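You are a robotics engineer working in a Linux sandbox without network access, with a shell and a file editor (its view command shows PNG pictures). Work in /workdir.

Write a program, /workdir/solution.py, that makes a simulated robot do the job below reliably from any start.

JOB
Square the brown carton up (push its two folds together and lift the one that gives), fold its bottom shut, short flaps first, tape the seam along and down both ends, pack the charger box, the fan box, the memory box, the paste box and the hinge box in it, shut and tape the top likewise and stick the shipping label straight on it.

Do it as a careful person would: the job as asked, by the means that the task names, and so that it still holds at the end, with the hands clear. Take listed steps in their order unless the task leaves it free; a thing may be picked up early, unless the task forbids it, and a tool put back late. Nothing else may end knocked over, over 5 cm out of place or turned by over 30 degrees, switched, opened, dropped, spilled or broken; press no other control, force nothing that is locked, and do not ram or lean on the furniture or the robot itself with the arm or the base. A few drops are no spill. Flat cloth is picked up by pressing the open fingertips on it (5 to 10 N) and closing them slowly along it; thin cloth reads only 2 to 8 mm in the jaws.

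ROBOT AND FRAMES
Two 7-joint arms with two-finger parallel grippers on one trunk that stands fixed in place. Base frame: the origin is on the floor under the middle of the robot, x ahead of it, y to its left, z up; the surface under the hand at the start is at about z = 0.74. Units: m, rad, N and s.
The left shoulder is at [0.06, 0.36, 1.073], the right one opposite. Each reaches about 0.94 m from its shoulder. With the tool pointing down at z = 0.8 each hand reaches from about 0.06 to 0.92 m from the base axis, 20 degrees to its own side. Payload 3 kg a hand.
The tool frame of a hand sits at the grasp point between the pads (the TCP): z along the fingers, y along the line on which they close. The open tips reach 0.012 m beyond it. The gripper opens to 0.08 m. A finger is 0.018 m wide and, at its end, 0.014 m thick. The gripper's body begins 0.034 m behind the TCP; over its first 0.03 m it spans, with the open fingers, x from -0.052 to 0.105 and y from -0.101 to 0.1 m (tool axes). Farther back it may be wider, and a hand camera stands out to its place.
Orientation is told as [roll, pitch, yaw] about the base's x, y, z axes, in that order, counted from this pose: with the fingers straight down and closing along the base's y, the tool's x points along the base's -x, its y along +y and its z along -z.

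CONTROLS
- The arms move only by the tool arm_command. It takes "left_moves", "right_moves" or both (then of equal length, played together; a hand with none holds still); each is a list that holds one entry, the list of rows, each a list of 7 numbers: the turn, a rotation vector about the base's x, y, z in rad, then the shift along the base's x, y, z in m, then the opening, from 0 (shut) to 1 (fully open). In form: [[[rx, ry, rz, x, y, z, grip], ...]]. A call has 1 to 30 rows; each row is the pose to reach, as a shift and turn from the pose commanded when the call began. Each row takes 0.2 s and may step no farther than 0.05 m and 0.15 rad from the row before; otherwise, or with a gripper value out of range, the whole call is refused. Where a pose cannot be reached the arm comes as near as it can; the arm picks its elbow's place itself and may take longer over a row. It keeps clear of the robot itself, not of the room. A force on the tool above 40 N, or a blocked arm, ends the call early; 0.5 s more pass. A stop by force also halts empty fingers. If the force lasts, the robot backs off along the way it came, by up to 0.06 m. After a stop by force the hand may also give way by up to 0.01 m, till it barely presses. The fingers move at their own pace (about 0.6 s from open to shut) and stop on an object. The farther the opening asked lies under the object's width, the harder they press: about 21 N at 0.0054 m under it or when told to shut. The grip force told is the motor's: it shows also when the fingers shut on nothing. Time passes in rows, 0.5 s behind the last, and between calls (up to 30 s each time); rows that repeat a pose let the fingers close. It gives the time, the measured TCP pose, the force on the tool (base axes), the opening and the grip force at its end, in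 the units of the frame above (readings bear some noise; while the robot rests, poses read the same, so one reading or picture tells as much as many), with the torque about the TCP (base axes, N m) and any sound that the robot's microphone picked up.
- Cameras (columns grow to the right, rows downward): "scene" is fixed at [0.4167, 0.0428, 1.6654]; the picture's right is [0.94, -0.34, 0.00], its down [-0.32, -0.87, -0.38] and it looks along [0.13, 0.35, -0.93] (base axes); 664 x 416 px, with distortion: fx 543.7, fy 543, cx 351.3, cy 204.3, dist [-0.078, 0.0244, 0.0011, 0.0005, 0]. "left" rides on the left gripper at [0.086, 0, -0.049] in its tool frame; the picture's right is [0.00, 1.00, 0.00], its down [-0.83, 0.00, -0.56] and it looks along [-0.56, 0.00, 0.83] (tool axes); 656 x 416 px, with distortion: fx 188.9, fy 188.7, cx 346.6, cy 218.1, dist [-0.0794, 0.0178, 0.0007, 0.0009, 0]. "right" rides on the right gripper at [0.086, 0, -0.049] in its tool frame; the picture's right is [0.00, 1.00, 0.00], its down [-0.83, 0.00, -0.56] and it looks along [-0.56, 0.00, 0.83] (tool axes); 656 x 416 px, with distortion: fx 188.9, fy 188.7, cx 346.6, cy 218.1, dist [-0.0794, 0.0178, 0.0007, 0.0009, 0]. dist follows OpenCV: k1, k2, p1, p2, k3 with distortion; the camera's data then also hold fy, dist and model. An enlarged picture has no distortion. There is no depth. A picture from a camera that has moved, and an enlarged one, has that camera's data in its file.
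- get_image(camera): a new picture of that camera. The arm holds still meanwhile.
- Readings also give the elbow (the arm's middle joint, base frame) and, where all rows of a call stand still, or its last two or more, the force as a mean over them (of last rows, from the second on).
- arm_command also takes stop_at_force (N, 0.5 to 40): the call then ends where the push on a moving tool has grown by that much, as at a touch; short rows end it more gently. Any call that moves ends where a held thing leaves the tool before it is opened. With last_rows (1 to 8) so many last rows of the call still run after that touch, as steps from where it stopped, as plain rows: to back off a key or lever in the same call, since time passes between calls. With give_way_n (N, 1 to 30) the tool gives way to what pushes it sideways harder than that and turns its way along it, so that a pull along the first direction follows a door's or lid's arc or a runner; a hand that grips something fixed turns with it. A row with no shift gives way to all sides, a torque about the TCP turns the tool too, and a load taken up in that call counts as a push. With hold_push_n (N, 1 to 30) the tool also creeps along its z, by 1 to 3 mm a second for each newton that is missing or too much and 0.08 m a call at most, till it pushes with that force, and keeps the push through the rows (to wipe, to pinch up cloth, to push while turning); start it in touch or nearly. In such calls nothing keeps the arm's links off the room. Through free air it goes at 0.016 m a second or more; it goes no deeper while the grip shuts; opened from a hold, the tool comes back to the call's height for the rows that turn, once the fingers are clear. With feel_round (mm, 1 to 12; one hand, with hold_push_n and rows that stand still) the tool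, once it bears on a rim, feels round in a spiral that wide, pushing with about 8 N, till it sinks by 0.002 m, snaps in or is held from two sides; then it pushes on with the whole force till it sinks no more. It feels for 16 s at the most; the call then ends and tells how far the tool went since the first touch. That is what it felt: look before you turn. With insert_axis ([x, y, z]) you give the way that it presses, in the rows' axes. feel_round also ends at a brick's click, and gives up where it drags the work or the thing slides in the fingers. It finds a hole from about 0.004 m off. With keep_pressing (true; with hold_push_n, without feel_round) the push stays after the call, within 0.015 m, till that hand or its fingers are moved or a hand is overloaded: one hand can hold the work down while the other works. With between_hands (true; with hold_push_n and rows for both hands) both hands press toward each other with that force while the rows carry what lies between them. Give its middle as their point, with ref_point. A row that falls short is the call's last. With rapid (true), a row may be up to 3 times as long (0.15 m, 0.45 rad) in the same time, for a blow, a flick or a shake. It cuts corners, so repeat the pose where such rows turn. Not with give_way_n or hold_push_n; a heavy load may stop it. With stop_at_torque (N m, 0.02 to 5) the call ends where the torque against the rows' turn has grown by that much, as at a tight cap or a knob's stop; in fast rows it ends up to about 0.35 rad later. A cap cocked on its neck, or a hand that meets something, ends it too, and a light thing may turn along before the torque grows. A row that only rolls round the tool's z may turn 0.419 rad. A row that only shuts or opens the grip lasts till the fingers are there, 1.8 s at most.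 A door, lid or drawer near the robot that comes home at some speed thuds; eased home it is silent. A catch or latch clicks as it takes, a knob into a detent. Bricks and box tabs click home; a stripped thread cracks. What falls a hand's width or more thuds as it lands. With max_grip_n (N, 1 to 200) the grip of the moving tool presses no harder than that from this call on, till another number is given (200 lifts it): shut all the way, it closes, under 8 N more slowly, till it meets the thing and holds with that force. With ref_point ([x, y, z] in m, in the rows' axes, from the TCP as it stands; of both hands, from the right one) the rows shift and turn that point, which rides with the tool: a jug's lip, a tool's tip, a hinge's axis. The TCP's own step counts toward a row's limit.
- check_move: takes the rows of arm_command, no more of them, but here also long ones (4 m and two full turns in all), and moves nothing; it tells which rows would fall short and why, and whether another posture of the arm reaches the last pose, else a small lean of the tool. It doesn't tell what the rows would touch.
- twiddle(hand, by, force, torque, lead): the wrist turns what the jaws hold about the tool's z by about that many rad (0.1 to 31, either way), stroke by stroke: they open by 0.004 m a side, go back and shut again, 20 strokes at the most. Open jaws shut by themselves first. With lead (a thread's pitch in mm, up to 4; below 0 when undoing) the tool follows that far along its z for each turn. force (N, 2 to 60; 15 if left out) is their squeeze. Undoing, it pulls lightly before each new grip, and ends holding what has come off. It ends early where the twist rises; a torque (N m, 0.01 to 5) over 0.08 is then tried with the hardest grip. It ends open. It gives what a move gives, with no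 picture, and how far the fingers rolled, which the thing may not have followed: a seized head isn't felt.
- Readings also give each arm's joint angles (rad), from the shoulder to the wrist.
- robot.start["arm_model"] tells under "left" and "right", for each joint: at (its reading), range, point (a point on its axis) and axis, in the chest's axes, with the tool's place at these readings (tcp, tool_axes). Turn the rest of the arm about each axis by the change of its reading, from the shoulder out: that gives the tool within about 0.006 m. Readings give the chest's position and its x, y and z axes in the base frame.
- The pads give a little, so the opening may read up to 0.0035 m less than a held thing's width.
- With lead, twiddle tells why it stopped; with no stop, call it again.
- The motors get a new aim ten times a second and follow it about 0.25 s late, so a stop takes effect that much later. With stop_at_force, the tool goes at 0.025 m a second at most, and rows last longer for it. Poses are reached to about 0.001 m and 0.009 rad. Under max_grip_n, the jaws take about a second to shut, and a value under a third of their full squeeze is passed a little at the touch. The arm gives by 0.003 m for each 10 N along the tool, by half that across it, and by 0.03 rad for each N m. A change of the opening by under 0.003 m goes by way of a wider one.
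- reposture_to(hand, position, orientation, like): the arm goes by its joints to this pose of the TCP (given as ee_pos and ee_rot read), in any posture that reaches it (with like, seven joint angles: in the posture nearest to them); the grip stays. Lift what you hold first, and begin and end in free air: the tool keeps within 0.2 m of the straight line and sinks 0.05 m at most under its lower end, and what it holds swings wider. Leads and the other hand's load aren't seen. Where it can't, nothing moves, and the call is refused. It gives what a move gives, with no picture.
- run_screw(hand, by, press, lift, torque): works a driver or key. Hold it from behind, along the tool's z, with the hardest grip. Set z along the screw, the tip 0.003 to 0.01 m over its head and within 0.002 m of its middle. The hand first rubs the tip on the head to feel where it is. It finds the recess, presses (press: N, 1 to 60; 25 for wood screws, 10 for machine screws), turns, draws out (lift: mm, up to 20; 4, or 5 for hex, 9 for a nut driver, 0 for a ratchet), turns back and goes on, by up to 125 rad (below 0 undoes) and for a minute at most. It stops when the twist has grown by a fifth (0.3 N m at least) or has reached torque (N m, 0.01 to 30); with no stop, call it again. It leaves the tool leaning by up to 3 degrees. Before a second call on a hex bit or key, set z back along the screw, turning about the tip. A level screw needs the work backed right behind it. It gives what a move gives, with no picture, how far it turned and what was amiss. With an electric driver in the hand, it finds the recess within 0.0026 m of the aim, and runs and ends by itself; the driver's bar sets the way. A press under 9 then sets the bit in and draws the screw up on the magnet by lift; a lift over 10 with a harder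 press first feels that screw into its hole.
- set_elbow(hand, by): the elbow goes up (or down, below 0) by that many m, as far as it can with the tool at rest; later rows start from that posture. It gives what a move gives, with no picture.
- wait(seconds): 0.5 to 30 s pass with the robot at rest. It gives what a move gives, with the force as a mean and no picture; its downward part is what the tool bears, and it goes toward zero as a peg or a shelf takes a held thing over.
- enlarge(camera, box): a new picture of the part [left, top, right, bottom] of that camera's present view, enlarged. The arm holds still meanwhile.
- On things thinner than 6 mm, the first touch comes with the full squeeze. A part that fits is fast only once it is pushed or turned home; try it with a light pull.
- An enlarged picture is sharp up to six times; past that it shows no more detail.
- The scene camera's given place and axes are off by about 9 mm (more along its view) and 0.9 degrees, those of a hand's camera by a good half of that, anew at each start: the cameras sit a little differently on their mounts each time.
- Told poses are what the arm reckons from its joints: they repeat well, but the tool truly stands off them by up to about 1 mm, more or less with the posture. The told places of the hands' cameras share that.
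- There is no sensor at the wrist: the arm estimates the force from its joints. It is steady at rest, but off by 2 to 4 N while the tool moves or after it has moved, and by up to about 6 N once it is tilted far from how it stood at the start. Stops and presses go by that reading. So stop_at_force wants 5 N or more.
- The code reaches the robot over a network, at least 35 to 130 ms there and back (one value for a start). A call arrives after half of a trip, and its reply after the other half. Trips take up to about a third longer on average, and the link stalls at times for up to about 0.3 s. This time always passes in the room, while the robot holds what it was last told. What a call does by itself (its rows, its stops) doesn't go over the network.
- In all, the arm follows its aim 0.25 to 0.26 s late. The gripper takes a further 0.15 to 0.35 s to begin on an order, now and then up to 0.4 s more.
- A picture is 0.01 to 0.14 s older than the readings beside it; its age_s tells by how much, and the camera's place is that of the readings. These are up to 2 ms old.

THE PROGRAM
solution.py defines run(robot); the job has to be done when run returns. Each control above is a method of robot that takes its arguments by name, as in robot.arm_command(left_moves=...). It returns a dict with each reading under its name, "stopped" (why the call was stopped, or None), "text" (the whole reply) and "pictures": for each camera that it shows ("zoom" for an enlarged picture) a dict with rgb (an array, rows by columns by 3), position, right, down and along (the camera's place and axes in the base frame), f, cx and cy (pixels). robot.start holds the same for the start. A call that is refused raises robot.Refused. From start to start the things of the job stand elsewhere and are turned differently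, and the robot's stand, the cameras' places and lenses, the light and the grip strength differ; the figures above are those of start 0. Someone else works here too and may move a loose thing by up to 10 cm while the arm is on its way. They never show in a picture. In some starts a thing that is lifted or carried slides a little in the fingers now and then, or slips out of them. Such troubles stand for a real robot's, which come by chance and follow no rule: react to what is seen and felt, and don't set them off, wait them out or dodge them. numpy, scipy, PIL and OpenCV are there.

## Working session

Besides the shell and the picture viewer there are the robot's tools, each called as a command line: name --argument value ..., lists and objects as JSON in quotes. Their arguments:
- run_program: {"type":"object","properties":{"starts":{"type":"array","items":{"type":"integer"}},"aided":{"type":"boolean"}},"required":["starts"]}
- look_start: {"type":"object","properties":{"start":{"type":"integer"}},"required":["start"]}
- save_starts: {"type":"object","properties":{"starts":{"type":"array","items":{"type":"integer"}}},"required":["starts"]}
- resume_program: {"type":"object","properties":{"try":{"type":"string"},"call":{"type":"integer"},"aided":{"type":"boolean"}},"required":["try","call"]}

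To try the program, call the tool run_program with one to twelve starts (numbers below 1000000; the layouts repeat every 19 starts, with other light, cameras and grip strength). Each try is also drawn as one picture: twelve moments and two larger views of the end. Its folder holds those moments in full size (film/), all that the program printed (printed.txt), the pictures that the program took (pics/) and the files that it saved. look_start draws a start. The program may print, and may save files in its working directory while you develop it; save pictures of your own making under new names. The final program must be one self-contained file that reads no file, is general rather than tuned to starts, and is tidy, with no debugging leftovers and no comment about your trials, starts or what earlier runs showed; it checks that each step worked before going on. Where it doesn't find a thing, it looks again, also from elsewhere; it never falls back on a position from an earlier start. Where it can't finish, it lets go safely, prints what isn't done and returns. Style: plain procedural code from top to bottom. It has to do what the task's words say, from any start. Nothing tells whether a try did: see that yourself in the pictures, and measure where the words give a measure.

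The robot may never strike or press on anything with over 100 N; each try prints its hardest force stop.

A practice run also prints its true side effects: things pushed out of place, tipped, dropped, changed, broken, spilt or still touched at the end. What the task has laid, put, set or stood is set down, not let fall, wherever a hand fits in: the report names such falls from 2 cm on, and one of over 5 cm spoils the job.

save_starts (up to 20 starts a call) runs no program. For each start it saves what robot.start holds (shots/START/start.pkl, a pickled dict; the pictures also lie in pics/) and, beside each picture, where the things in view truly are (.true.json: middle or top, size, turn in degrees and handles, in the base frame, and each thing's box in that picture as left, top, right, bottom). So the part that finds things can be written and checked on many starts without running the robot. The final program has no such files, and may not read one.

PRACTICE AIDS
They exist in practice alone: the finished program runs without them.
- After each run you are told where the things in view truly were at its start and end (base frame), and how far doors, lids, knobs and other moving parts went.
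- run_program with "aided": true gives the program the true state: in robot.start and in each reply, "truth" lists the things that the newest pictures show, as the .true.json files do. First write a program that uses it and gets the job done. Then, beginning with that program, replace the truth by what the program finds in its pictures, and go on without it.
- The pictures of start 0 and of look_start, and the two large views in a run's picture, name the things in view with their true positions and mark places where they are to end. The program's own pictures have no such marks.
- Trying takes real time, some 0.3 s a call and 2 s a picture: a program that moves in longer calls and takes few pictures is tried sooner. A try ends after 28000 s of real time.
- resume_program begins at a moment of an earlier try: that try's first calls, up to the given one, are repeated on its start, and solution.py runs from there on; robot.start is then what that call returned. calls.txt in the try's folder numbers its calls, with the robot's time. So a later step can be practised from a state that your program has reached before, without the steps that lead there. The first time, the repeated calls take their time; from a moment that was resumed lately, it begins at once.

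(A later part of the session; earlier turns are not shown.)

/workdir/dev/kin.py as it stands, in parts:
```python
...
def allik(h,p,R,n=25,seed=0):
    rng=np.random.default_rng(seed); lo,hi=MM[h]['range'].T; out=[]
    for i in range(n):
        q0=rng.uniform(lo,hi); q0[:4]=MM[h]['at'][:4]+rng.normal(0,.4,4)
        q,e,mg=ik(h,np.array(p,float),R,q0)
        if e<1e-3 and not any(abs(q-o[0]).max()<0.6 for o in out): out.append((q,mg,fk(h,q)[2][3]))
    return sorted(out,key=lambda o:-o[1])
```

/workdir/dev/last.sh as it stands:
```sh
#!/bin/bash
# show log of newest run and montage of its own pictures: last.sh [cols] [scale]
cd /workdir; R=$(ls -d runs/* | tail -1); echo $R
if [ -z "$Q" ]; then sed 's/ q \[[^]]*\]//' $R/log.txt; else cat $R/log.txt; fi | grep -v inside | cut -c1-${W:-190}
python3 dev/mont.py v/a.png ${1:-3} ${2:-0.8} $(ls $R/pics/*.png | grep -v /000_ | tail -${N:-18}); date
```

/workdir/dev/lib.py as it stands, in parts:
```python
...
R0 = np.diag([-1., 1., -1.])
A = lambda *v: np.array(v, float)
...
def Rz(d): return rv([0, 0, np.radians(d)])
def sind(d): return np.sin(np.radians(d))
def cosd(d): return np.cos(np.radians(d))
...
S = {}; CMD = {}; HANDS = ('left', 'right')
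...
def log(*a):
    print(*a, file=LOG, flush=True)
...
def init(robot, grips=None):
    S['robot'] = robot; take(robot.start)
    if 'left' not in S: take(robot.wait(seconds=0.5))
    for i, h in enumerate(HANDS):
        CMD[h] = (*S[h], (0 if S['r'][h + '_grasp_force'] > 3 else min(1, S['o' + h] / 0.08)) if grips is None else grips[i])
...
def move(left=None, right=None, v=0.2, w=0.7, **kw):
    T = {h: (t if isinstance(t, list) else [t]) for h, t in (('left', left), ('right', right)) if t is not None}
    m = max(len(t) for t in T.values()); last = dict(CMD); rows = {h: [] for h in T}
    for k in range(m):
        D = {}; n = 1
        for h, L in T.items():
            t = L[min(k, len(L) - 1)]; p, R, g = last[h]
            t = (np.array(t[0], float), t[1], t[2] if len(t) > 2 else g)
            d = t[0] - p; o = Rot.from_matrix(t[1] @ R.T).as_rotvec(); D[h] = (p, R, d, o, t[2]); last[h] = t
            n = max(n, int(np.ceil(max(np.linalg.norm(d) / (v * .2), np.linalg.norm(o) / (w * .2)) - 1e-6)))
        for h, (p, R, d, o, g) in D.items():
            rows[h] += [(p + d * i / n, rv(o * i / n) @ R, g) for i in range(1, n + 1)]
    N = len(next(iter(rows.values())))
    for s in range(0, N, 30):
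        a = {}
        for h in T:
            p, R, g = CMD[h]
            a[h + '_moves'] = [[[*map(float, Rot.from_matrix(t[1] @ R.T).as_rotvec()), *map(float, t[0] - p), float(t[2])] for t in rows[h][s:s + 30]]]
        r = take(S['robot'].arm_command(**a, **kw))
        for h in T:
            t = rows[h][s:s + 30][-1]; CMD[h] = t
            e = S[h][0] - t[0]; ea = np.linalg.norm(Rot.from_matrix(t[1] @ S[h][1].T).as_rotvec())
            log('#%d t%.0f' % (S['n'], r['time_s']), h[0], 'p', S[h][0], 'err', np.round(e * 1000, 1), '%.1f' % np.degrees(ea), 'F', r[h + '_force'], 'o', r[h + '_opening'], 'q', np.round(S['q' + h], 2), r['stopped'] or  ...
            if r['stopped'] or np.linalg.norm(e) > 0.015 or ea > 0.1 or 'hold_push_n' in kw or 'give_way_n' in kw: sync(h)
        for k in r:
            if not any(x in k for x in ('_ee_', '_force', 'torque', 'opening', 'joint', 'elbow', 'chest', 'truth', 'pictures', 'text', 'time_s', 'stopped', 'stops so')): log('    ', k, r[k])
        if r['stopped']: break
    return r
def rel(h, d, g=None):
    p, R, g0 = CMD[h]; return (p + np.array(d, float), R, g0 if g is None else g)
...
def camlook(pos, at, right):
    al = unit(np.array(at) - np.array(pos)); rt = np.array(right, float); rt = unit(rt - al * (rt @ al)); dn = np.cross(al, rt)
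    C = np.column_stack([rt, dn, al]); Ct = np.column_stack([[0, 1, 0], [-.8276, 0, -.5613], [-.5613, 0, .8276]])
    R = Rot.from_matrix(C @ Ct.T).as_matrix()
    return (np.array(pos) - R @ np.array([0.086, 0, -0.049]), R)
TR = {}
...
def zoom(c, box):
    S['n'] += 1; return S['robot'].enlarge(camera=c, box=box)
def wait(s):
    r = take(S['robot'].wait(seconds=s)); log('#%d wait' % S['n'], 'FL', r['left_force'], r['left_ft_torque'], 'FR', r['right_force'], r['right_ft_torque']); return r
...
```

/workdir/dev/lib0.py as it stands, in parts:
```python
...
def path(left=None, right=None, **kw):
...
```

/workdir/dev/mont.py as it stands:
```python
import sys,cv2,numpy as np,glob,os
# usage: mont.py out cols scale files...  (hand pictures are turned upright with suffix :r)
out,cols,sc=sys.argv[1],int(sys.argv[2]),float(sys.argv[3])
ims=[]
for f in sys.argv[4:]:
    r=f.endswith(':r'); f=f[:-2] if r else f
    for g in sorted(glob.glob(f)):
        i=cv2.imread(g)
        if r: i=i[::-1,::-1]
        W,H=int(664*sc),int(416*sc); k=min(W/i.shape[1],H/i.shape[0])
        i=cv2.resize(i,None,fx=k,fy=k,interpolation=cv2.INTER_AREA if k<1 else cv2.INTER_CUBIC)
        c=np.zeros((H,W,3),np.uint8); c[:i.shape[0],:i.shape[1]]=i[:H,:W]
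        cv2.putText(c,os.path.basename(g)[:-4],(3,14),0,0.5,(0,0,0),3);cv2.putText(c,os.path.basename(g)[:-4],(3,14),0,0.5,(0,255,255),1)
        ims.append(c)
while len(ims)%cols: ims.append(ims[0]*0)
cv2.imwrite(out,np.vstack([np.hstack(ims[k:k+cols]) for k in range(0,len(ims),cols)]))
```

View /workdir/v/a.png

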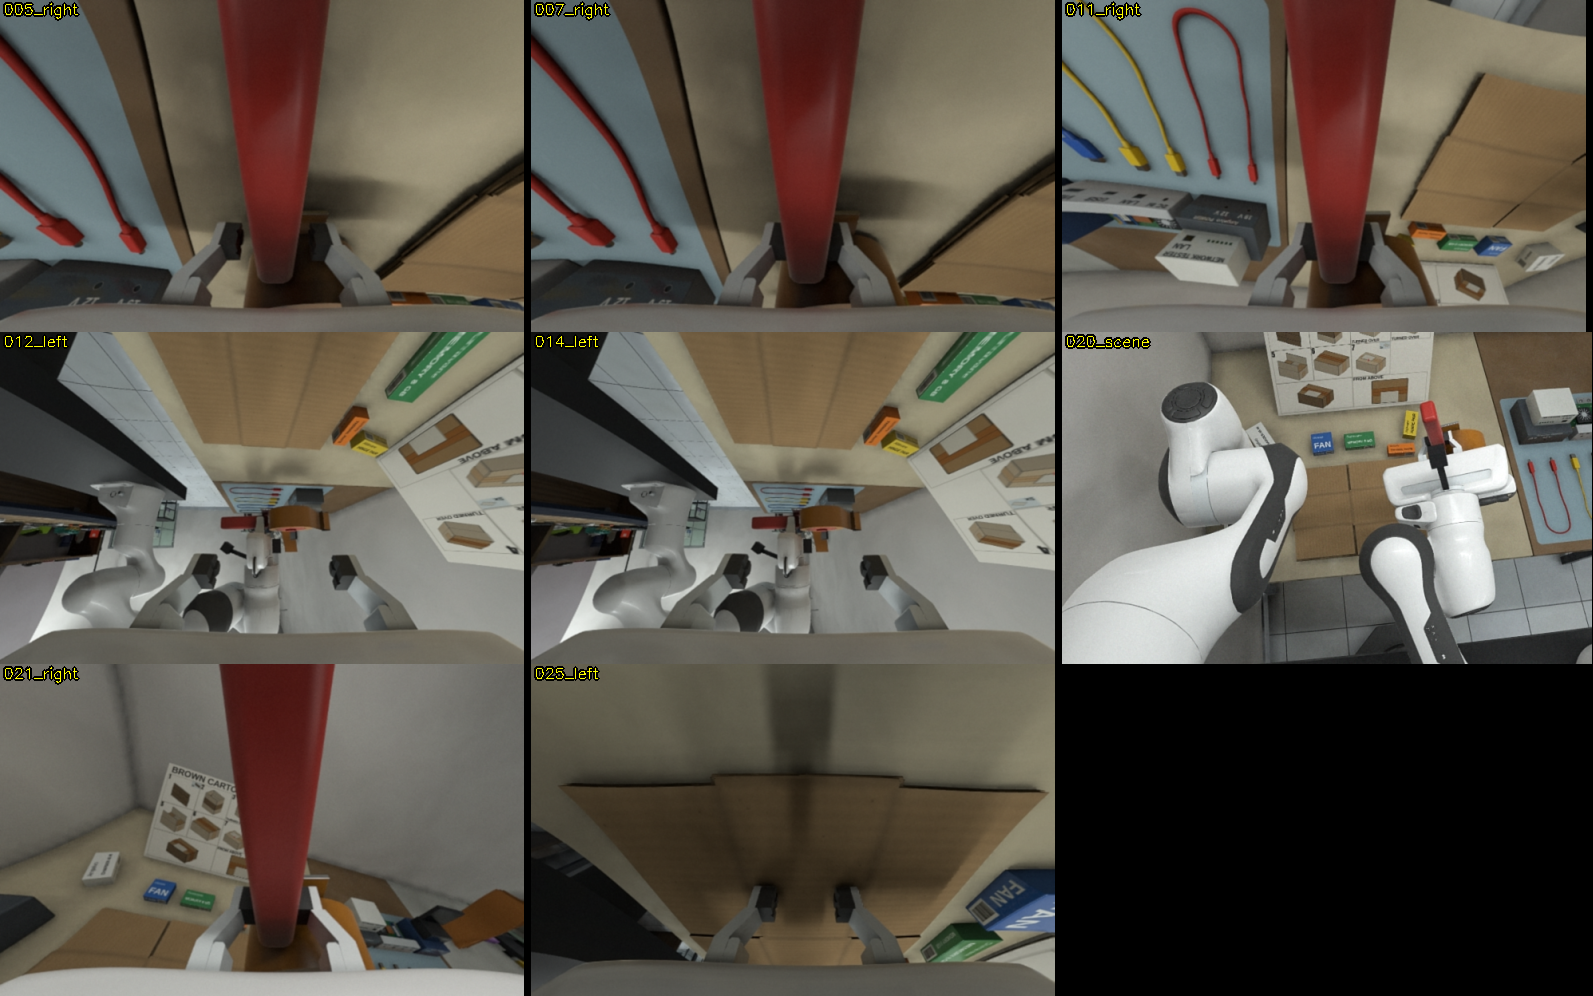

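```bash
cd /workdir; sed -i "s/'stopped', 'stops so'))/'stopped', 'stops so', 'mean force'))/" dev/lib.py; cat >> dev/lib.py <<'EOF'
def proj(c, P):
    P = np.asarray(P, float); d = P - c['position']; z = d @ c['along']; x = d @ c['right'] / z; y = d @ c['down'] / z
    if 'dist' in c:
        k1, k2, p1, p2, k3 = c['dist']; r2 = x * x + y * y; s = 1 + k1 * r2 + k2 * r2 * r2
        x, y = x * s + 2 * p1 * x * y + p2 * (r2 + 2 * x * x), y * s + p1 * (r2 + 2 * y * y) + 2 * p2 * x * y
    return np.stack([c['f'] * x + c['cx'], c.get('fy', c['f']) * y + c['cy']], -1)
CAM = {}
def camnow(c):
    if c not in CAM:
        CAM[c] = (S['robot'].get_image(camera=c)['pictures'][c], S.get(c)); S['n'] += 1
    k, pose = CAM[c]
    if c == 'scene': return k
    M = S[c][1] @ pose[1].T
    return dict(k, position=S[c][0] + M @ (k['position'] - pose[0]), **{a: M @ k[a] for a in ('right', 'down', 'along')})
def peek(c, P, size=0.2, show='carton'):
    k = camnow(c); u, v = proj(k, P); w = max(40, size / 2 * k['f'] / ((np.array(P) - k['position']) @ k['along'])); h = w * .63
    r = zoom(c, [int(max(0, u - w)), int(max(0, v - h)), int(min(655, u + w)), int(min(415, v + h))])
    T = {t['name'].replace('brown carton', 'C'): t for t in r.get('truth', [])}; TR.update(T)
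    log('  peek#%d' % S['n'], ' '.join('%s=%s' % (''.join(w[0] for w in n.split()[1:]), t['now']) for n, t in sorted(T.items()) if 'now' in t))
    for n, t in T.items():
        if n in ('C', 'C inside') or (show != 'carton' and any(s in n for s in show.split())):
            log('     ', n, t.get('centre', t.get('top')), 'yaw', t.get('yaw'), 'tilt', t.get('tilt'), t.get('foot_top_z', ''), t.get('size') if 'gun' not in n and n[0] != 'C' else '')
    return r
EOF
cat dev/lib.py > solution.py; cat >> solution.py <<'EOF'
def run(robot):
    init(robot)
    gp = A(-0.042,-0.017,0.002)
    def gun(roller, lean):
        xg = -A(0,cosd(lean),sind(lean)); zg = -X; Gm = np.column_stack([xg, np.cross(zg,xg), zg])
        return (A(*roller) + Gm @ (gp - A(0.1415,-0.0505,0)), Gm @ R0)
    move(left=rel('left',[0,0,0.12],1))
    move(left=camlook([0.66,0.30,0.90],[0.50,0.12,0.74],[1,-0.6,0]))
    P=[0.513,0.03,0.77]
    move(right=gun([0.513,0.0,0.775],70), v=0.08); wait(.5)
    for z in (0.766,0.763,0.761):
        move(right=gun([0.513,0.0,z],70), v=0.02); wait(.5)
    peek('left',P,show='tape')
    for y in (0.01,0.03,0.07):
        move(right=gun([0.513,y,z],70), v=0.04); wait(.5); peek('left',P,show='tape')
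    move(right=gun([0.513,y+0.02,z+0.02],70), v=0.04); wait(.5); peek('left',P,show='tape')
    move(right=gun([0.513,y+0.02,z+0.05],60), v=0.04); wait(.5); peek('left',P,show='tape')
    move(right=gun([0.513,y+0.012,z+0.06],50), v=0.04); wait(.5); peek('left',P,show='tape')
    move(right=gun([0.513,y+0.0,z+0.06],45), v=0.04); wait(.5); peek('left',P,show='tape')
    move(right=gun([0.513,y-0.01,z+0.09],40), v=0.04); wait(.5); peek('left',P,show='tape')
    log(list(TR))
EOF
```

```text
(no output)
```

resume_program --try "006_start1" --call 20 --aided true

```text
start 1: the program ran to its end; ended at 66 s after 36 calls; force stops 0; side effects: px gun is still touched; picture: runs/007_start1/film.png
truly, at the start (base frame, m): charger box middle [0.722, 0.395, 0.755], turned 28.0 degrees; brown carton inside top [0.473, 0.215, 0.818], turned -90.0 degrees; fan box middle [0.698, 0.235, 0.751], turned -88.0 degrees; memory box middle [0.698, 0.135, 0.749], turned -89.0 degrees; paste box middle [0.659, 0.029, 0.752], turned -92.0 degrees; hinge box middle [0.731, -0.008, 0.752], turned -15.0 degrees; shipping label middle [0.523, 0.44, 0.815], turned -90.0 degrees; brown carton back top flap middle [0.597, 0.065, 0.751], turned to 0.0 degrees (shut 90.0, open 0.0); brown carton back wall middle [0.513, 0.065, 0.751], turned to 178.0 degrees (shut 90.0, open 0.0); red tape gun middle [0.552, -0.161, 0.769], turned 10.0 degrees; carton leaflet middle [0.897, 0.14, 0.873], turned -90.0 degrees; brown carton front top flap middle [0.597, 0.215, 0.742], turned to 0.0 degrees (shut 90.0, open 0.0); label feeder middle [0.549, 0.44, 0.777], turned -90.0 degrees; brown carton back bottom flap middle [0.429, 0.065, 0.751], turned to 0.0 degrees (shut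 90.0, open 0.0); brown carton left top flap middle [0.593, 0.25, 0.748], turned to 0.0 degrees (shut 90.0, open 0.0); brown carton left wall middle [0.513, 0.25, 0.748], turned to 2.0 degrees (shut 90.0, open 0.0)
truly, at the end (base frame, m): brown carton middle [0.513, 0.214, 0.742], turned -90.0 degrees; brown carton inside top [0.474, 0.214, 0.818], turned -90.0 degrees; fan box middle [0.698, 0.235, 0.751], turned -88.0 degrees; memory box middle [0.698, 0.135, 0.749], turned -89.0 degrees; paste box middle [0.659, 0.029, 0.752], turned -92.0 degrees; hinge box middle [0.731, -0.008, 0.752], turned -15.0 degrees; shipping label middle [0.523, 0.44, 0.815], turned -90.0 degrees; red tape gun middle [0.507, 0.112, 0.955], turned -89.0 degrees; brown carton left top flap middle [0.593, 0.249, 0.748], turned to 0.0 degrees (shut 90.0, open 0.0); brown carton front top flap middle [0.597, 0.214, 0.742], turned to 0.1 degrees (shut 90.0, open 0.0); brown carton left wall middle [0.513, 0.249, 0.748], turned to 2.0 degrees (shut 90.0, open 0.0); brown carton back top flap middle [0.597, 0.064, 0.751], turned to 0.0 degrees (shut 90.0, open 0.0); brown carton left bottom flap middle [0.433, 0.249, 0.748], turned to 0.0 degrees (shut 90.0, open 0.0); brown carton front bottom flap middle [0.429, 0.214, 0.742], turned to 0.1 degrees (shut 90.0, open 0.0); brown carton back wall middle [0.513, 0.064, 0.751], turned to 178.0 degrees (shut 90.0, open 0.0); label feeder middle [0.549, 0.44, 0.777], turned -90.0 degrees
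truly, parts that move: brown carton back top flap turns from 90 (shut) to 0 (open) degrees: 0 at the start, 0 to 0 on the way, 0 at the end; brown carton back wall turns from 90 (shut) to 0 (open) degrees: 178 at the start, 178 to 178 on the way, 178 at the end; brown carton front top flap turns from 90 (shut) to 0 (open) degrees: 0 at the start, 0 to 0.1 on the way, 0.1 at the end; brown carton back bottom flap turns from 90 (shut) to 0 (open) degrees: 0 at the start, 0 to 0 on the way, 0 at the end; brown carton left top flap turns from 90 (shut) to 0 (open) degrees: 0 at the start, 0 to 0 on the way, 0 at the end; brown carton left wall turns from 90 (shut) to 0 (open) degrees: 2 at the start, 2 to 2 on the way, 2 at the end; brown carton front bottom flap turns from 90 (shut) to 0 (open) degrees: 0 at the start, 0 to 0.1 on the way, 0.1 at the end; brown carton left bottom flap turns from 90 (shut) to 0 (open) degrees: 0 at the start, 0 to 0 on the way, 0 at the end
```

```bash
cd /workdir; N=9 dev/last.sh | grep -v peek#
```

```text
runs/007_start1
#1 t34 l p [0.5132 0.25   0.8793] err [ 0.   0.3 -3.3] 0.1 F [0.1, 0.6, -1.6] o 0.08 
#2 t36 l p [0.5976 0.224  0.8848] err [-0.7  0.3 -2.2] 0.3 F [-1.0, 2.0, 0.5] o 0.08 
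#3 t39 r p [0.5114 0.0318 0.9587] err [ 0.4  0.5 -0.2] 0.5 F [-4.3, -2.5, -8.1] o 0.0219 
#4 wait FL [-0.7, 1.6, 0.2] [-0.25, -0.02, 0.02] FR [-4.3, -2.4, -8.2] [0.37, -0.29, 0.18]
#5 t42 r p [0.5104 0.0324 0.9506] err [-0.6  1.1  0.7] 0.8 F [-3.8, -3.6, -9.7] o 0.0219 
#6 wait FL [-0.3, 2.2, -0.3] [-0.34, -0.02, 0.01] FR [-3.9, -3.3, -9.5] [0.25, -0.47, 0.23]
#7 t44 r p [0.5104 0.0324 0.9509] err [-0.6  1.1  4. ] 0.8 F [-3.9, -3.6, -9.7] o 0.0219 
     right hand out of reach, approached as far as the arm can row 1 (row 1: joint 2, 7 at its end (1 is at the shoulder); short by 0.005 m and 0.017 rad)
#8 wait FL [-0.9, 2.3, -0.3] [-0.35, -0.07, 0.03] FR [-4.0, -3.5, -9.5] [0.24, -0.47, 0.18]
#9 t46 r p [0.5107 0.0336 0.9491] err [-0.3  2.3  4.2] 0.8 F [-3.3, -3.4, -9.3] o 0.0219 
#10 wait FL [-1.1, 2.4, 0.0] [-0.3, -0.09, 0.03] FR [-3.4, -3.7, -9.1] [0.28, -0.52, 0.24]
      C [0.513, 0.214, 0.742] yaw -90.0 tilt 0 [0.74, 0.743] 
      red tape gun [0.512, 0.003, 0.916] yaw -90.0 tilt 90 [0.75, 1.082] 
#13 t48 r p [0.5107 0.0424 0.9488] err [-0.3  1.1  3.9] 0.8 F [-3.0, -4.3, -9.3] o 0.0219 
#14 wait FL [-1.3, 2.7, -0.2] [-0.31, -0.11, 0.06] FR [-3.0, -4.4, -8.8] [0.33, -0.46, 0.38]
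      C [0.513, 0.214, 0.742] yaw -90.0 tilt 0 [0.74, 0.743] 
      red tape gun [0.512, 0.012, 0.916] yaw -90.0 tilt 90 [0.75, 1.081] 
#16 t51 r p [0.5107 0.0628 0.9491] err [-0.3  1.5  4.2] 0.8 F [-3.7, -4.1, -7.8] o 0.0219 
#17 wait FL [-1.0, 1.9, -1.5] [-0.29, -0.1, 0.02] FR [-4.2, -3.8, -7.6] [0.31, -0.35, 0.24]
      C [0.513, 0.214, 0.742] yaw -90.0 tilt 0 [0.74, 0.743] 
      red tape gun [0.512, 0.032, 0.916] yaw -90.0 tilt 90 [0.75, 1.082] 
#19 t54 r p [0.5106 0.1022 0.9495] err [-0.4  0.9  4.6] 0.9 F [-3.3, -3.1, -7.4] o 0.0219 
#20 wait FL [-1.0, 1.3, -1.4] [-0.21, -0.2, -0.06] FR [-3.3, -3.1, -7.6] [0.4, -0.41, 0.07]
      C [0.513, 0.214, 0.742] yaw -90.0 tilt 0 [0.74, 0.743] 
      red tape gun [0.512, 0.072, 0.917] yaw -90.0 tilt 90 [0.751, 1.082] 
#22 t56 r p [0.5114 0.1225 0.9693] err [0.4 1.2 4.4] 0.9 F [-3.2, -2.8, -8.7] o 0.0219 
#23 wait FL [-0.5, 1.9, -1.9] [-0.26, -0.08, -0.1] FR [-3.6, -3.1, -8.4] [0.36, -0.47, 0.11]
      C [0.513, 0.214, 0.742] yaw -90.0 tilt 0 [0.74, 0.743] 
      red tape gun [0.512, 0.092, 0.936] yaw -90.0 tilt 90 [0.771, 1.102] 
#25 t59 r p [0.5076 0.1414 0.9819] err [ -3.4 -11.3  -4.8] 4.1 F [-3.1, -3.8, -9.0] o 0.0219 
     right hand out of reach, approached as far as the arm can row 4 (row 4: joint 5, 6 at its end (1 is at the shoulder); short by 0.009 m and 0.035 rad)
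#26 wait FL [-0.9, 2.6, -1.7] [-0.25, -0.08, -0.03] FR [-3.1, -3.6, -8.9] [0.44, -0.41, 0.1]
      C [0.513, 0.214, 0.742] yaw -90.0 tilt 0 [0.74, 0.743] 
      red tape gun [0.509, 0.107, 0.952] yaw -91.0 tilt 90 [0.787, 1.118] 
#28 t61 r p [0.507  0.143  0.9811] err [ -4.  -31.3  -2. ] 12.4 F [-3.7, -3.9, -8.5] o 0.0219 
     right hand out of reach, approached as far as the arm can row 1 (row 1: joint 5, 6 at its end (1 is at the shoulder); short by 0.005 m and 0.035 rad)
#29 wait FL [-0.7, 2.0, -1.7] [-0.29, -0.14, 0.01] FR [-4.0, -3.7, -8.2] [0.48, -0.36, 0.1]
      C [0.513, 0.214, 0.742] yaw -90.0 tilt 0 [0.74, 0.743] 
      red tape gun [0.508, 0.108, 0.952] yaw -90.0 tilt 90 [0.787, 1.117] 
#31 t63 r p [0.5062 0.145  0.9802] err [ -4.8 -31.1   5.8] 16.2 F [-2.9, -3.7, -8.3] o 0.0219 
     right hand out of reach, approached as far as the arm can row 1 (row 1: joint 5, 6 at its end (1 is at the shoulder); short by 0.005 m and 0.035 rad)
#32 wait FL [-1.0, 2.0, -1.7] [-0.3, -0.16, -0.01] FR [-3.3, -3.5, -8.9] [0.4, -0.43, 0.07]
      C [0.513, 0.214, 0.742] yaw -90.0 tilt 0 [0.74, 0.743] 
      red tape gun [0.508, 0.11, 0.952] yaw -89.0 tilt 90 [0.788, 1.117] 
#34 t65 r p [0.5055 0.1483 0.9817] err [ -5.5 -30.7 -12.9] 19.2 F [-2.4, -1.9, -8.8] o 0.0219 
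     right hand out of reach, approached as far as the arm can row 1 (row 1: joint 5, 6 at its end (1 is at the shoulder); short by 0.005 m and 0.035 rad)
#35 wait FL [-1.1, 1.7, -1.2] [-0.23, -0.17, -0.06] FR [-2.7, -2.4, -8.8] [0.49, -0.49, -0.05]
      C [0.513, 0.214, 0.742] yaw -90.0 tilt 0 [0.74, 0.743] 
      red tape gun [0.507, 0.112, 0.955] yaw -89.0 tilt 90 [0.791, 1.119] 
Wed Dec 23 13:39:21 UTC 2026
```

View /workdir/v/a.png

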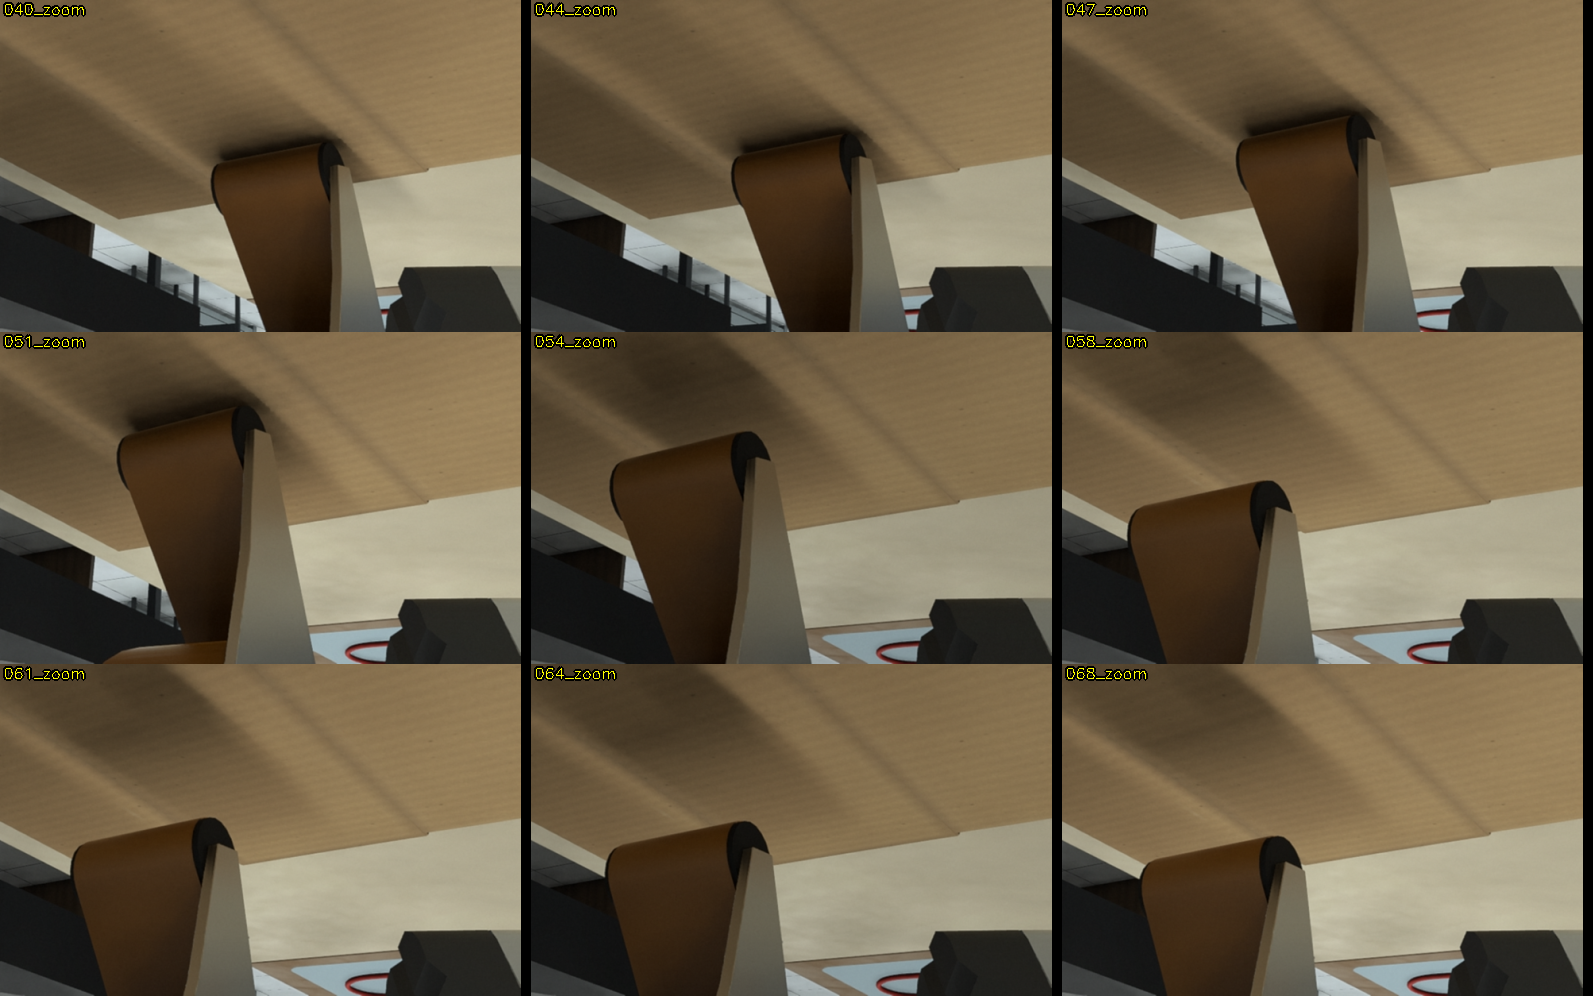

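```bash
cd /workdir; cat > /tmp/t.py <<'EOF'
import sys,os; sys.path.insert(0,'/workdir/dev'); os.chdir('/tmp')
from lib import *; from kin import *
gp = A(-0.042,-0.017,0.002)
def gun(roller, lean, az):
    xg = -A(0,cosd(lean),sind(lean)); zg = -X; Gm = Rz(az)@np.column_stack([xg, np.cross(zg,xg), zg])
    return (A(*roller) + Gm @ (gp - A(0.1415,-0.0505,0)), Gm @ R0)
for az in (0,30,60,90,120,150,180):
    t=Rz(az)@Y
    for s,lean,z in ((-.125,90,.80),(.125,35,.80)):
        p,R=gun(A(0.49,0.12,z)+s*t,lean,az)
        print(az,lean,p,[(np.round(q,1),round(m,2),round(e[2],2)) for q,m,e in allik('right',p,R,12)[:2]])
EOF
python3 /tmp/t.py | sed 's/np.float64//g; s/array//g'
```

```text
0 90 [ 0.488  -0.0385  0.9835] [(([ 0.6,  0.1,  0.3,  2.6, -2.2,  1.3, -0.4]), (0.47), (1.38)), (([-0.8,  1.7,  1.3,  2.7,  2.8,  1.9, -1.6]), (0.01), (1.01))]
0 35 [0.488  0.3761 0.9327] [(([ 1.2,  1.2,  0.1,  0.9, -1.9,  1.3, -2. ]), (0.51), (1.1))]
30 90 [ 0.5675 -0.0183  0.9835] []
30 35 [0.3602 0.3408 0.9327] [(([ 1.3,  0.7,  0. ,  1.7, -2.2,  1.1, -1.5]), (0.63), (1.26))]
60 90 [0.6263 0.039  0.9835] [(([-0.5,  0.8,  1.1,  2. ,  2.3,  0.7, -0.1]), (0.54), (1.27)), (([ 0.7,  0.4, -0.2,  2.1,  2.5,  1.1,  0.4]), (0.34), (1.33))]
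60 35 [0.2672 0.2463 0.9327] [(([ 1.7,  0.4, -0.4,  2.3, -2.8,  1.1, -0.9]), (0.06), (1.33))]
90 90 [0.6485 0.118  0.9835] [(([-0.1,  0.8,  0.7,  1.6,  1.6,  0.9,  0.7]), (0.89), (1.24)), (([ 0.7,  0.7, -0.3,  1.7,  2. ,  1.4,  0.8]), (0.82), (1.26))]
90 35 [0.2339 0.118  0.9327] [(([-0. ,  0.4,  1. ,  2.7,  2.5,  1.2, -1. ]), (0.36), (1.35)), (([ 1.1,  0.2, -0. ,  2.7,  2.6,  1.3, -0.8]), (0.27), (1.37))]
120 90 [0.6283 0.1975 0.9835] [(([ 0.6,  1.1, -0.2,  1. ,  1.8,  1.7,  1.1]), (0.62), (1.14)), (([0.3, 1.1, 0.4, 1. , 1.2, 1.4, 1.1]), (0.6), (1.14))]
120 35 [ 0.2692 -0.0098  0.9327] [(([ 0.9,  0.2, -0.4,  2.6,  1.6,  1.7, -0.7]), (0.39), (1.36)), (([-0.1,  0.3,  0.6,  2.7,  1.5,  1.5, -0.7]), (0.39), (1.36))]
150 90 [0.571  0.2563 0.9835] []
150 35 [ 0.3637 -0.1028  0.9327] [(([ 0.8,  0.6, -0.5,  2.1,  1. ,  2.1, -0.7]), (0.93), (1.3)), (([-0.1,  0.5,  0.4,  2.2,  0.7,  1.8, -0.5]), (0.89), (1.3))]
180 90 [0.492  0.2785 0.9835] []
180 35 [ 0.492  -0.1361  0.9327] [(([-0. ,  1. ,  0.5,  1.2,  0.3,  2.4, -0.4]), (0.68), (1.17)), (([ 0.4,  1. , -0.2,  1.2,  0.5,  2.5, -0.7]), (0.62), (1.17))]
```

```bash
cd /workdir; cat >> dev/lib.py <<'EOF'
gp = A(-0.042,-0.017,0.002)
def gun(roller, lean, az=90):
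    xg = -A(0,cosd(lean),sind(lean)); zg = -X; Gm = Rz(az)@np.column_stack([xg, np.cross(zg,xg), zg])
    return (A(*roller) + Gm @ (gp - A(0.1415,-0.0505,0)), Gm @ R0)
EOF
cat dev/lib.py > solution.py; cat >> solution.py <<'EOF'
def run(robot):
    init(robot)
    move(left=([0.5,0.38,1.0],R0), right=([0.55,-0.1,1.08],CMD['right'][1]))
    move(right=gun([0.60,0.03,0.86],70), left=camlook([0.66,0.30,0.90],[0.53,0.12,0.74],[1,-0.6,0]))
    P=[0.56,0.03,0.77]
    move(right=gun([0.6,0.03,0.775],70), v=0.08); wait(.5)
    for z in (0.766,0.763,0.761):
        move(right=gun([0.6,0.03,z],70), v=0.02)
    peek('left',P,show='tape')
    for x in (0.59,0.57,0.53):
        move(right=gun([x,0.03,z],70), v=0.04); peek('left',P,show='tape')
    move(right=gun([x-0.02,.03,z+0.02],70), v=0.04); peek('left',P,show='tape')
    move(right=gun([x-0.02,.03,z+0.05],60), v=0.04); peek('left',P,show='tape')
    move(right=gun([x-0.012,.03,z+0.06],50), v=0.04); peek('left',P,show='tape')
    move(right=gun([x,.03,z+0.06],45), v=0.04); peek('left',P,show='tape')
    move(right=gun([x,.03,z+0.09],60), v=0.04); peek('left',P,show='tape')
    log(list(TR))
EOF
```

```text
(no output)
```

resume_program --try "006_start1" --call 11 --aided true

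```text
start 1: the program ran to its end; ended at 41 s after 25 calls; force stops 0; side effects: px gun is still touched; picture: runs/008_start1/film.png
truly, at the start (base frame, m): charger box middle [0.722, 0.395, 0.755], turned 28.0 degrees; brown carton inside top [0.473, 0.215, 0.818], turned -90.0 degrees; fan box middle [0.698, 0.235, 0.751], turned -88.0 degrees; memory box middle [0.698, 0.135, 0.749], turned -89.0 degrees; paste box middle [0.659, 0.029, 0.752], turned -92.0 degrees; hinge box middle [0.731, -0.008, 0.752], turned -15.0 degrees; shipping label middle [0.523, 0.44, 0.815], turned -90.0 degrees; brown carton back top flap middle [0.597, 0.065, 0.751], turned to 0.0 degrees (shut 90.0, open 0.0); brown carton back wall middle [0.513, 0.065, 0.751], turned to 178.0 degrees (shut 90.0, open 0.0); red tape gun middle [0.552, -0.161, 0.769], turned 10.0 degrees; carton leaflet middle [0.897, 0.14, 0.873], turned -90.0 degrees; brown carton front top flap middle [0.597, 0.215, 0.742], turned to 0.0 degrees (shut 90.0, open 0.0); label feeder middle [0.549, 0.44, 0.777], turned -90.0 degrees; brown carton back bottom flap middle [0.429, 0.065, 0.751], turned to 0.0 degrees (shut 90.0, open 0.0); brown carton left top flap middle [0.593, 0.25, 0.748], turned to 0.0 degrees (shut 90.0, open 0.0); brown carton left wall middle [0.513, 0.25, 0.748], turned to 2.0 degrees (shut 90.0, open 0.0)
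truly, at the end (base frame, m): brown carton middle [0.513, 0.215, 0.742], turned -90.0 degrees; brown carton inside top [0.473, 0.215, 0.818], turned -90.0 degrees; fan box middle [0.698, 0.235, 0.751], turned -88.0 degrees; memory box middle [0.698, 0.135, 0.749], turned -89.0 degrees; paste box middle [0.659, 0.029, 0.752], turned -92.0 degrees; hinge box middle [0.731, -0.008, 0.752], turned -15.0 degrees; red tape gun middle [0.504, 0.03, 1.0], turned 0.0 degrees; brown carton left top flap middle [0.593, 0.25, 0.748], turned to 0.0 degrees (shut 90.0, open 0.0); brown carton front top flap middle [0.597, 0.215, 0.742], turned to -0.0 degrees (shut 90.0, open 0.0); brown carton left wall middle [0.513, 0.25, 0.748], turned to 2.0 degrees (shut 90.0, open 0.0); brown carton back top flap middle [0.597, 0.065, 0.751], turned to 0.4 degrees (shut 90.0, open 0.0); brown carton left bottom flap middle [0.433, 0.25, 0.748], turned to 0.0 degrees (shut 90.0, open 0.0); brown carton back wall middle [0.513, 0.065, 0.751], turned to 178.0 degrees (shut 90.0, open 0.0); brown carton front bottom flap middle [0.429, 0.215, 0.742], turned to -0.0 degrees (shut 90.0, open 0.0); label feeder middle [0.549, 0.44, 0.777], turned -90.0 degrees; brown carton back bottom flap middle [0.429, 0.065, 0.751], turned to 0.0 degrees (shut 90.0, open 0.0)
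truly, parts that move: brown carton back top flap turns from 90 (shut) to 0 (open) degrees: 0 at the start, 0 to 0.4 on the way, 0.4 at the end; brown carton back wall turns from 90 (shut) to 0 (open) degrees: 178 at the start, 178 to 178 on the way, 178 at the end; brown carton front top flap turns from 90 (shut) to 0 (open) degrees: 0 at the start, 0 to 0 on the way, -0 at the end; brown carton back bottom flap turns from 90 (shut) to 0 (open) degrees: 0 at the start, 0 to 0 on the way, 0 at the end; brown carton left top flap turns from 90 (shut) to 0 (open) degrees: 0 at the start, 0 to 0 on the way, 0 at the end; brown carton left wall turns from 90 (shut) to 0 (open) degrees: 2 at the start, 2 to 2 on the way, 2 at the end; brown carton front bottom flap turns from 90 (shut) to 0 (open) degrees: 0 at the start, 0 to 0 on the way, -0 at the end; brown carton left bottom flap turns from 90 (shut) to 0 (open) degrees: 0 at the start, 0 to 0 on the way, 0 at the end
```

```bash
cd /workdir; Q=1 N=9 dev/last.sh | grep -v peek#
```

```text
runs/008_start1
#1 t19 l p [0.5005 0.3807 1.0002] err [0.5 0.7 0.2] 0.2 F [-0.5, 0.1, -0.8] o 0.08 q [ 0.13 -0.23 -0.17  2.52 -0.05  0.85 -0.01] 
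#1 t19 r p [ 0.5501 -0.0996  1.0798] err [ 0.1  0.4 -0.2] 0.1 F [0.3, -1.5, -4.4] o 0.022 q [0.37 0.02 0.12 2.02 0.   1.1  0.31] 
#2 t23 l p [0.6052 0.2194 0.8839] err [ 0.6 -0.2  0.4] 0.2 F [-1.8, 1.4, -0.3] o 0.08 q [ 0.24  0.4  -0.06  2.02  0.4   0.96 -2.26] 
#2 t23 r p [0.569  0.0284 1.0441] err [0.3 0.4 0.2] 0.5 F [-3.4, -1.2, -7.4] o 0.0219 q [0.18 0.32 0.21 2.11 1.83 1.28 0.31] 
#3 t24 r p [0.57   0.0285 0.9594] err [1.3 0.5 0.5] 0.2 F [-2.9, -1.0, -7.3] o 0.0219 q [0.18 0.5  0.21 2.07 1.83 1.3  0.17] 
#4 wait FL [-1.5, 2.4, -0.5] [-0.29, -0.28, 0.19] FR [-3.3, -0.9, -7.6] [0.28, 0.02, -0.48]
#5 t27 r p [0.5697 0.0284 0.9499] err [1.  0.4 0. ] 0.1 F [-3.4, -1.4, -8.0] o 0.0219 q [0.21 0.52 0.17 2.07 1.84 1.31 0.16] 
#6 t28 r p [0.57   0.0284 0.9474] err [1.3 0.4 0.5] 0.2 F [-3.9, -1.8, -7.1] o 0.0219 q [0.21 0.52 0.17 2.06 1.84 1.32 0.16] 
#7 t28 r p [0.5698 0.0283 0.9456] err [1.1 0.3 0.7] 0.2 F [-4.1, -2.0, -5.2] o 0.0219 q [0.21 0.53 0.17 2.06 1.84 1.32 0.15] 
      C [0.513, 0.215, 0.746] yaw -90.0 tilt 2 [0.74, 0.751] 
      red tape gun [0.6, 0.03, 0.912] yaw 2.0 tilt 90 [0.746, 1.078] 
#10 t30 r p [0.5593 0.0294 0.9455] err [0.6 1.4 0.6] 0.4 F [-3.0, -1.8, -5.3] o 0.0219 q [0.22 0.51 0.18 2.1  1.85 1.32 0.13] 
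      C [0.513, 0.215, 0.746] yaw -90.0 tilt 2 [0.74, 0.751] 
      red tape gun [0.59, 0.031, 0.912] yaw 2.0 tilt 90 [0.746, 1.078] 
#12 t31 r p [0.5397 0.0286 0.9459] err [1.  0.6 1. ] 0.4 F [-2.4, -0.2, -3.9] o 0.0219 q [0.22 0.47 0.19 2.16 1.87 1.31 0.11] 
      C [0.513, 0.215, 0.746] yaw -90.0 tilt 2 [0.74, 0.751] 
      red tape gun [0.57, 0.03, 0.912] yaw 1.0 tilt 90 [0.747, 1.078] 
#14 t33 r p [0.4987 0.0282 0.9459] err [-0.   0.2  1. ] 0.3 F [-2.9, -1.3, -2.5] o 0.0219 q [0.22 0.4  0.21 2.28 1.91 1.32 0.05] 
      C [0.513, 0.215, 0.746] yaw -90.0 tilt 2 [0.74, 0.751] 
      red tape gun [0.53, 0.03, 0.912] yaw 1.0 tilt 90 [0.747, 1.078] 
#16 t34 r p [0.4796 0.0288 0.9646] err [ 0.9  0.8 -0.3] 0.5 F [-2.1, -0.8, -8.0] o 0.0219 q [0.22 0.32 0.23 2.35 1.93 1.31 0.07] 
      C [0.513, 0.215, 0.742] yaw -90.0 tilt 0 [0.74, 0.743] 
      red tape gun [0.51, 0.03, 0.931] yaw 0.0 tilt 90 [0.766, 1.097] 
#18 t36 r p [0.4476 0.0287 0.9872] err [0.3 0.7 0.5] 0.3 F [-3.0, -0.6, -8.5] o 0.0219 q [ 0.23  0.2   0.25  2.46  1.98  1.31 -0.09] 
      C [0.513, 0.215, 0.742] yaw -90.0 tilt 0 [0.74, 0.743] 
      red tape gun [0.483, 0.031, 0.959] yaw 1.0 tilt 90 [0.795, 1.123] 
#20 t37 r p [0.4266 0.028  0.9831] err [ 0.9 -0.  -0. ] 0.3 F [-2.1, -2.0, -8.1] o 0.0219 q [ 0.24  0.17  0.26  2.52  2.01  1.32 -0.3 ] 
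      C [0.513, 0.215, 0.742] yaw -90.0 tilt 0 [0.74, 0.743] 
      red tape gun [0.467, 0.03, 0.962] yaw 1.0 tilt 90 [0.804, 1.12] 
#22 t38 r p [0.4244 0.0284 0.9748] err [0.5 0.4 0.4] 0.3 F [-3.6, -0.4, -7.2] o 0.0219 q [ 0.25  0.19  0.26  2.52  2.01  1.32 -0.41] 
      C [0.513, 0.215, 0.742] yaw -90.0 tilt 0 [0.74, 0.743] 
      red tape gun [0.466, 0.03, 0.957] yaw 0.0 tilt 90 [0.804, 1.11] 
#24 t41 r p [0.4677 0.0282 1.0272] err [0.4 0.2 0.5] 0.5 F [-3.3, -1.5, -9.7] o 0.0219 q [0.22 0.13 0.25 2.42 1.95 1.29 0.  ] 
      C [0.513, 0.215, 0.742] yaw -90.0 tilt 0 [0.74, 0.743] 
      red tape gun [0.504, 0.03, 1.0] yaw 0.0 tilt 90 [0.836, 1.164] 
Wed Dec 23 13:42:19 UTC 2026
```

View /workdir/v/a.png

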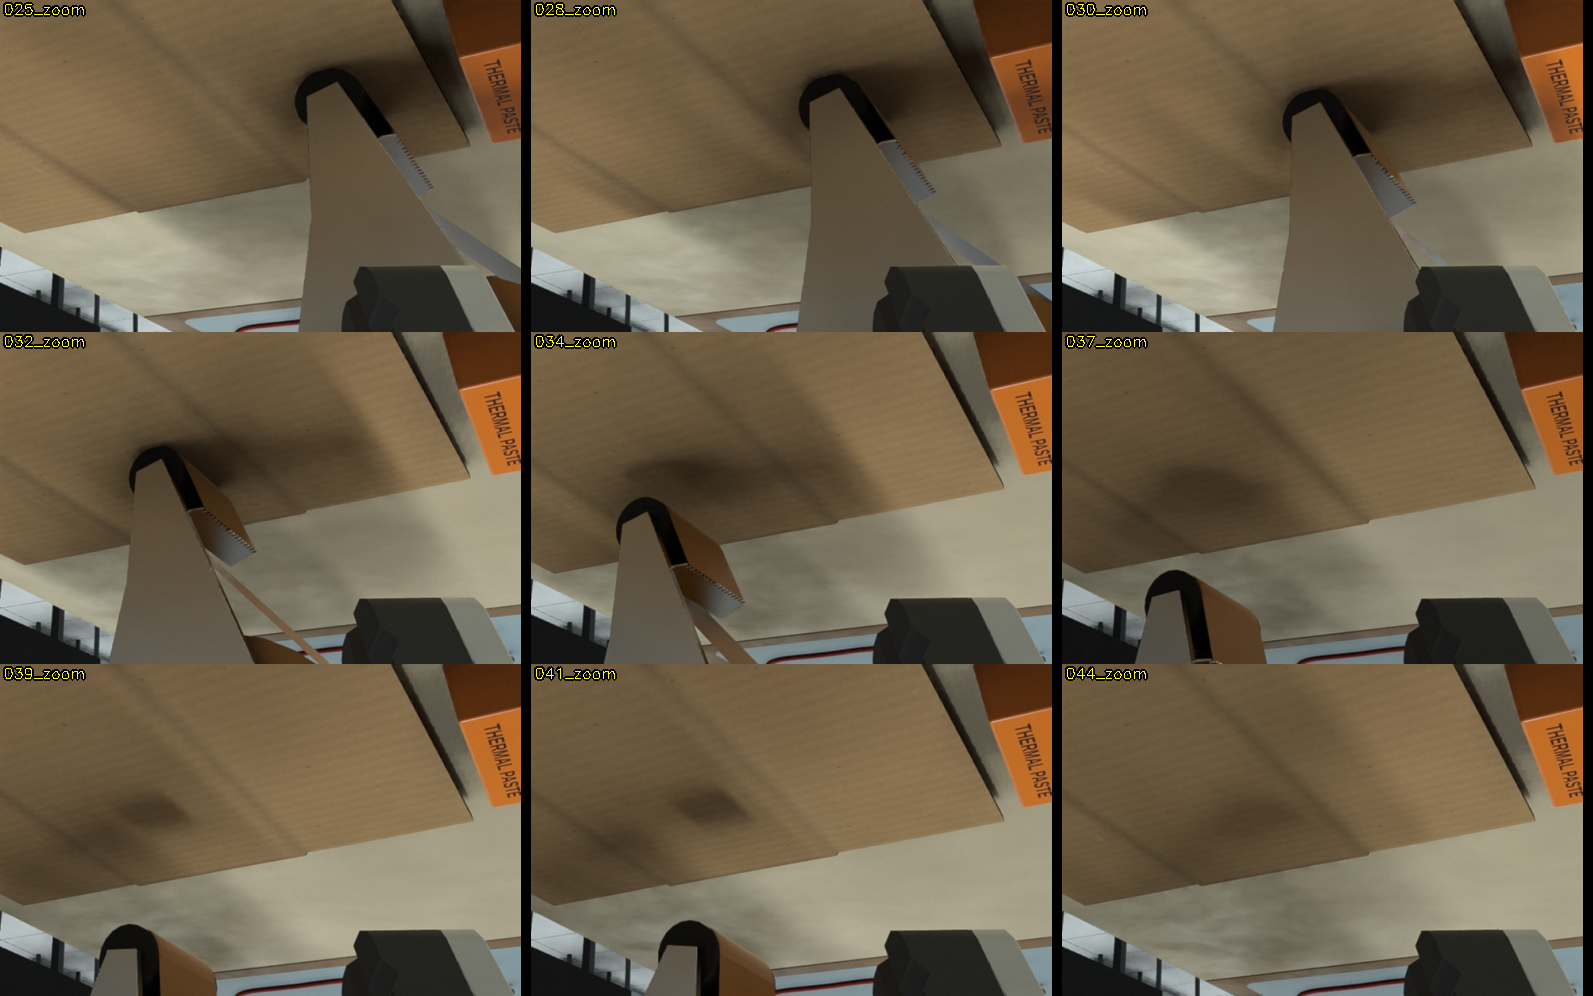

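```bash
cd /workdir; cat dev/lib.py > solution.py; cat >> solution.py <<'EOF'
def run(robot):
    init(robot)
    move(left=([0.45,0.42,1.15],R0))
    move(left=([0.3,0.42,1.25],R0))
    for y,z0 in ((0.14,0.764),(0.25,0.762)):
        P=[0.513,y,0.77]
        move(right=gun([0.55,y,0.80],70))
        move(right=gun([0.55,y,z0+0.006],70), v=0.06)
        for x,dz in ((0.55,0.002),(0.53,0.005),(0.51,0.008)):
            move(right=gun([x,y,z0-dz],70), v=0.02); wait(1)
            move(right=gun([x-0.02,y,z0-dz],70), v=0.02)
        move(right=gun([0.47,y,z0+0.02],70), v=0.04); peek('scene',P,show='tape')
        move(right=gun([0.44,y,z0+0.03],50), v=0.04); peek('scene',P,show='tape')
    log(list(TR))
EOF
```

```text
(no output)
```

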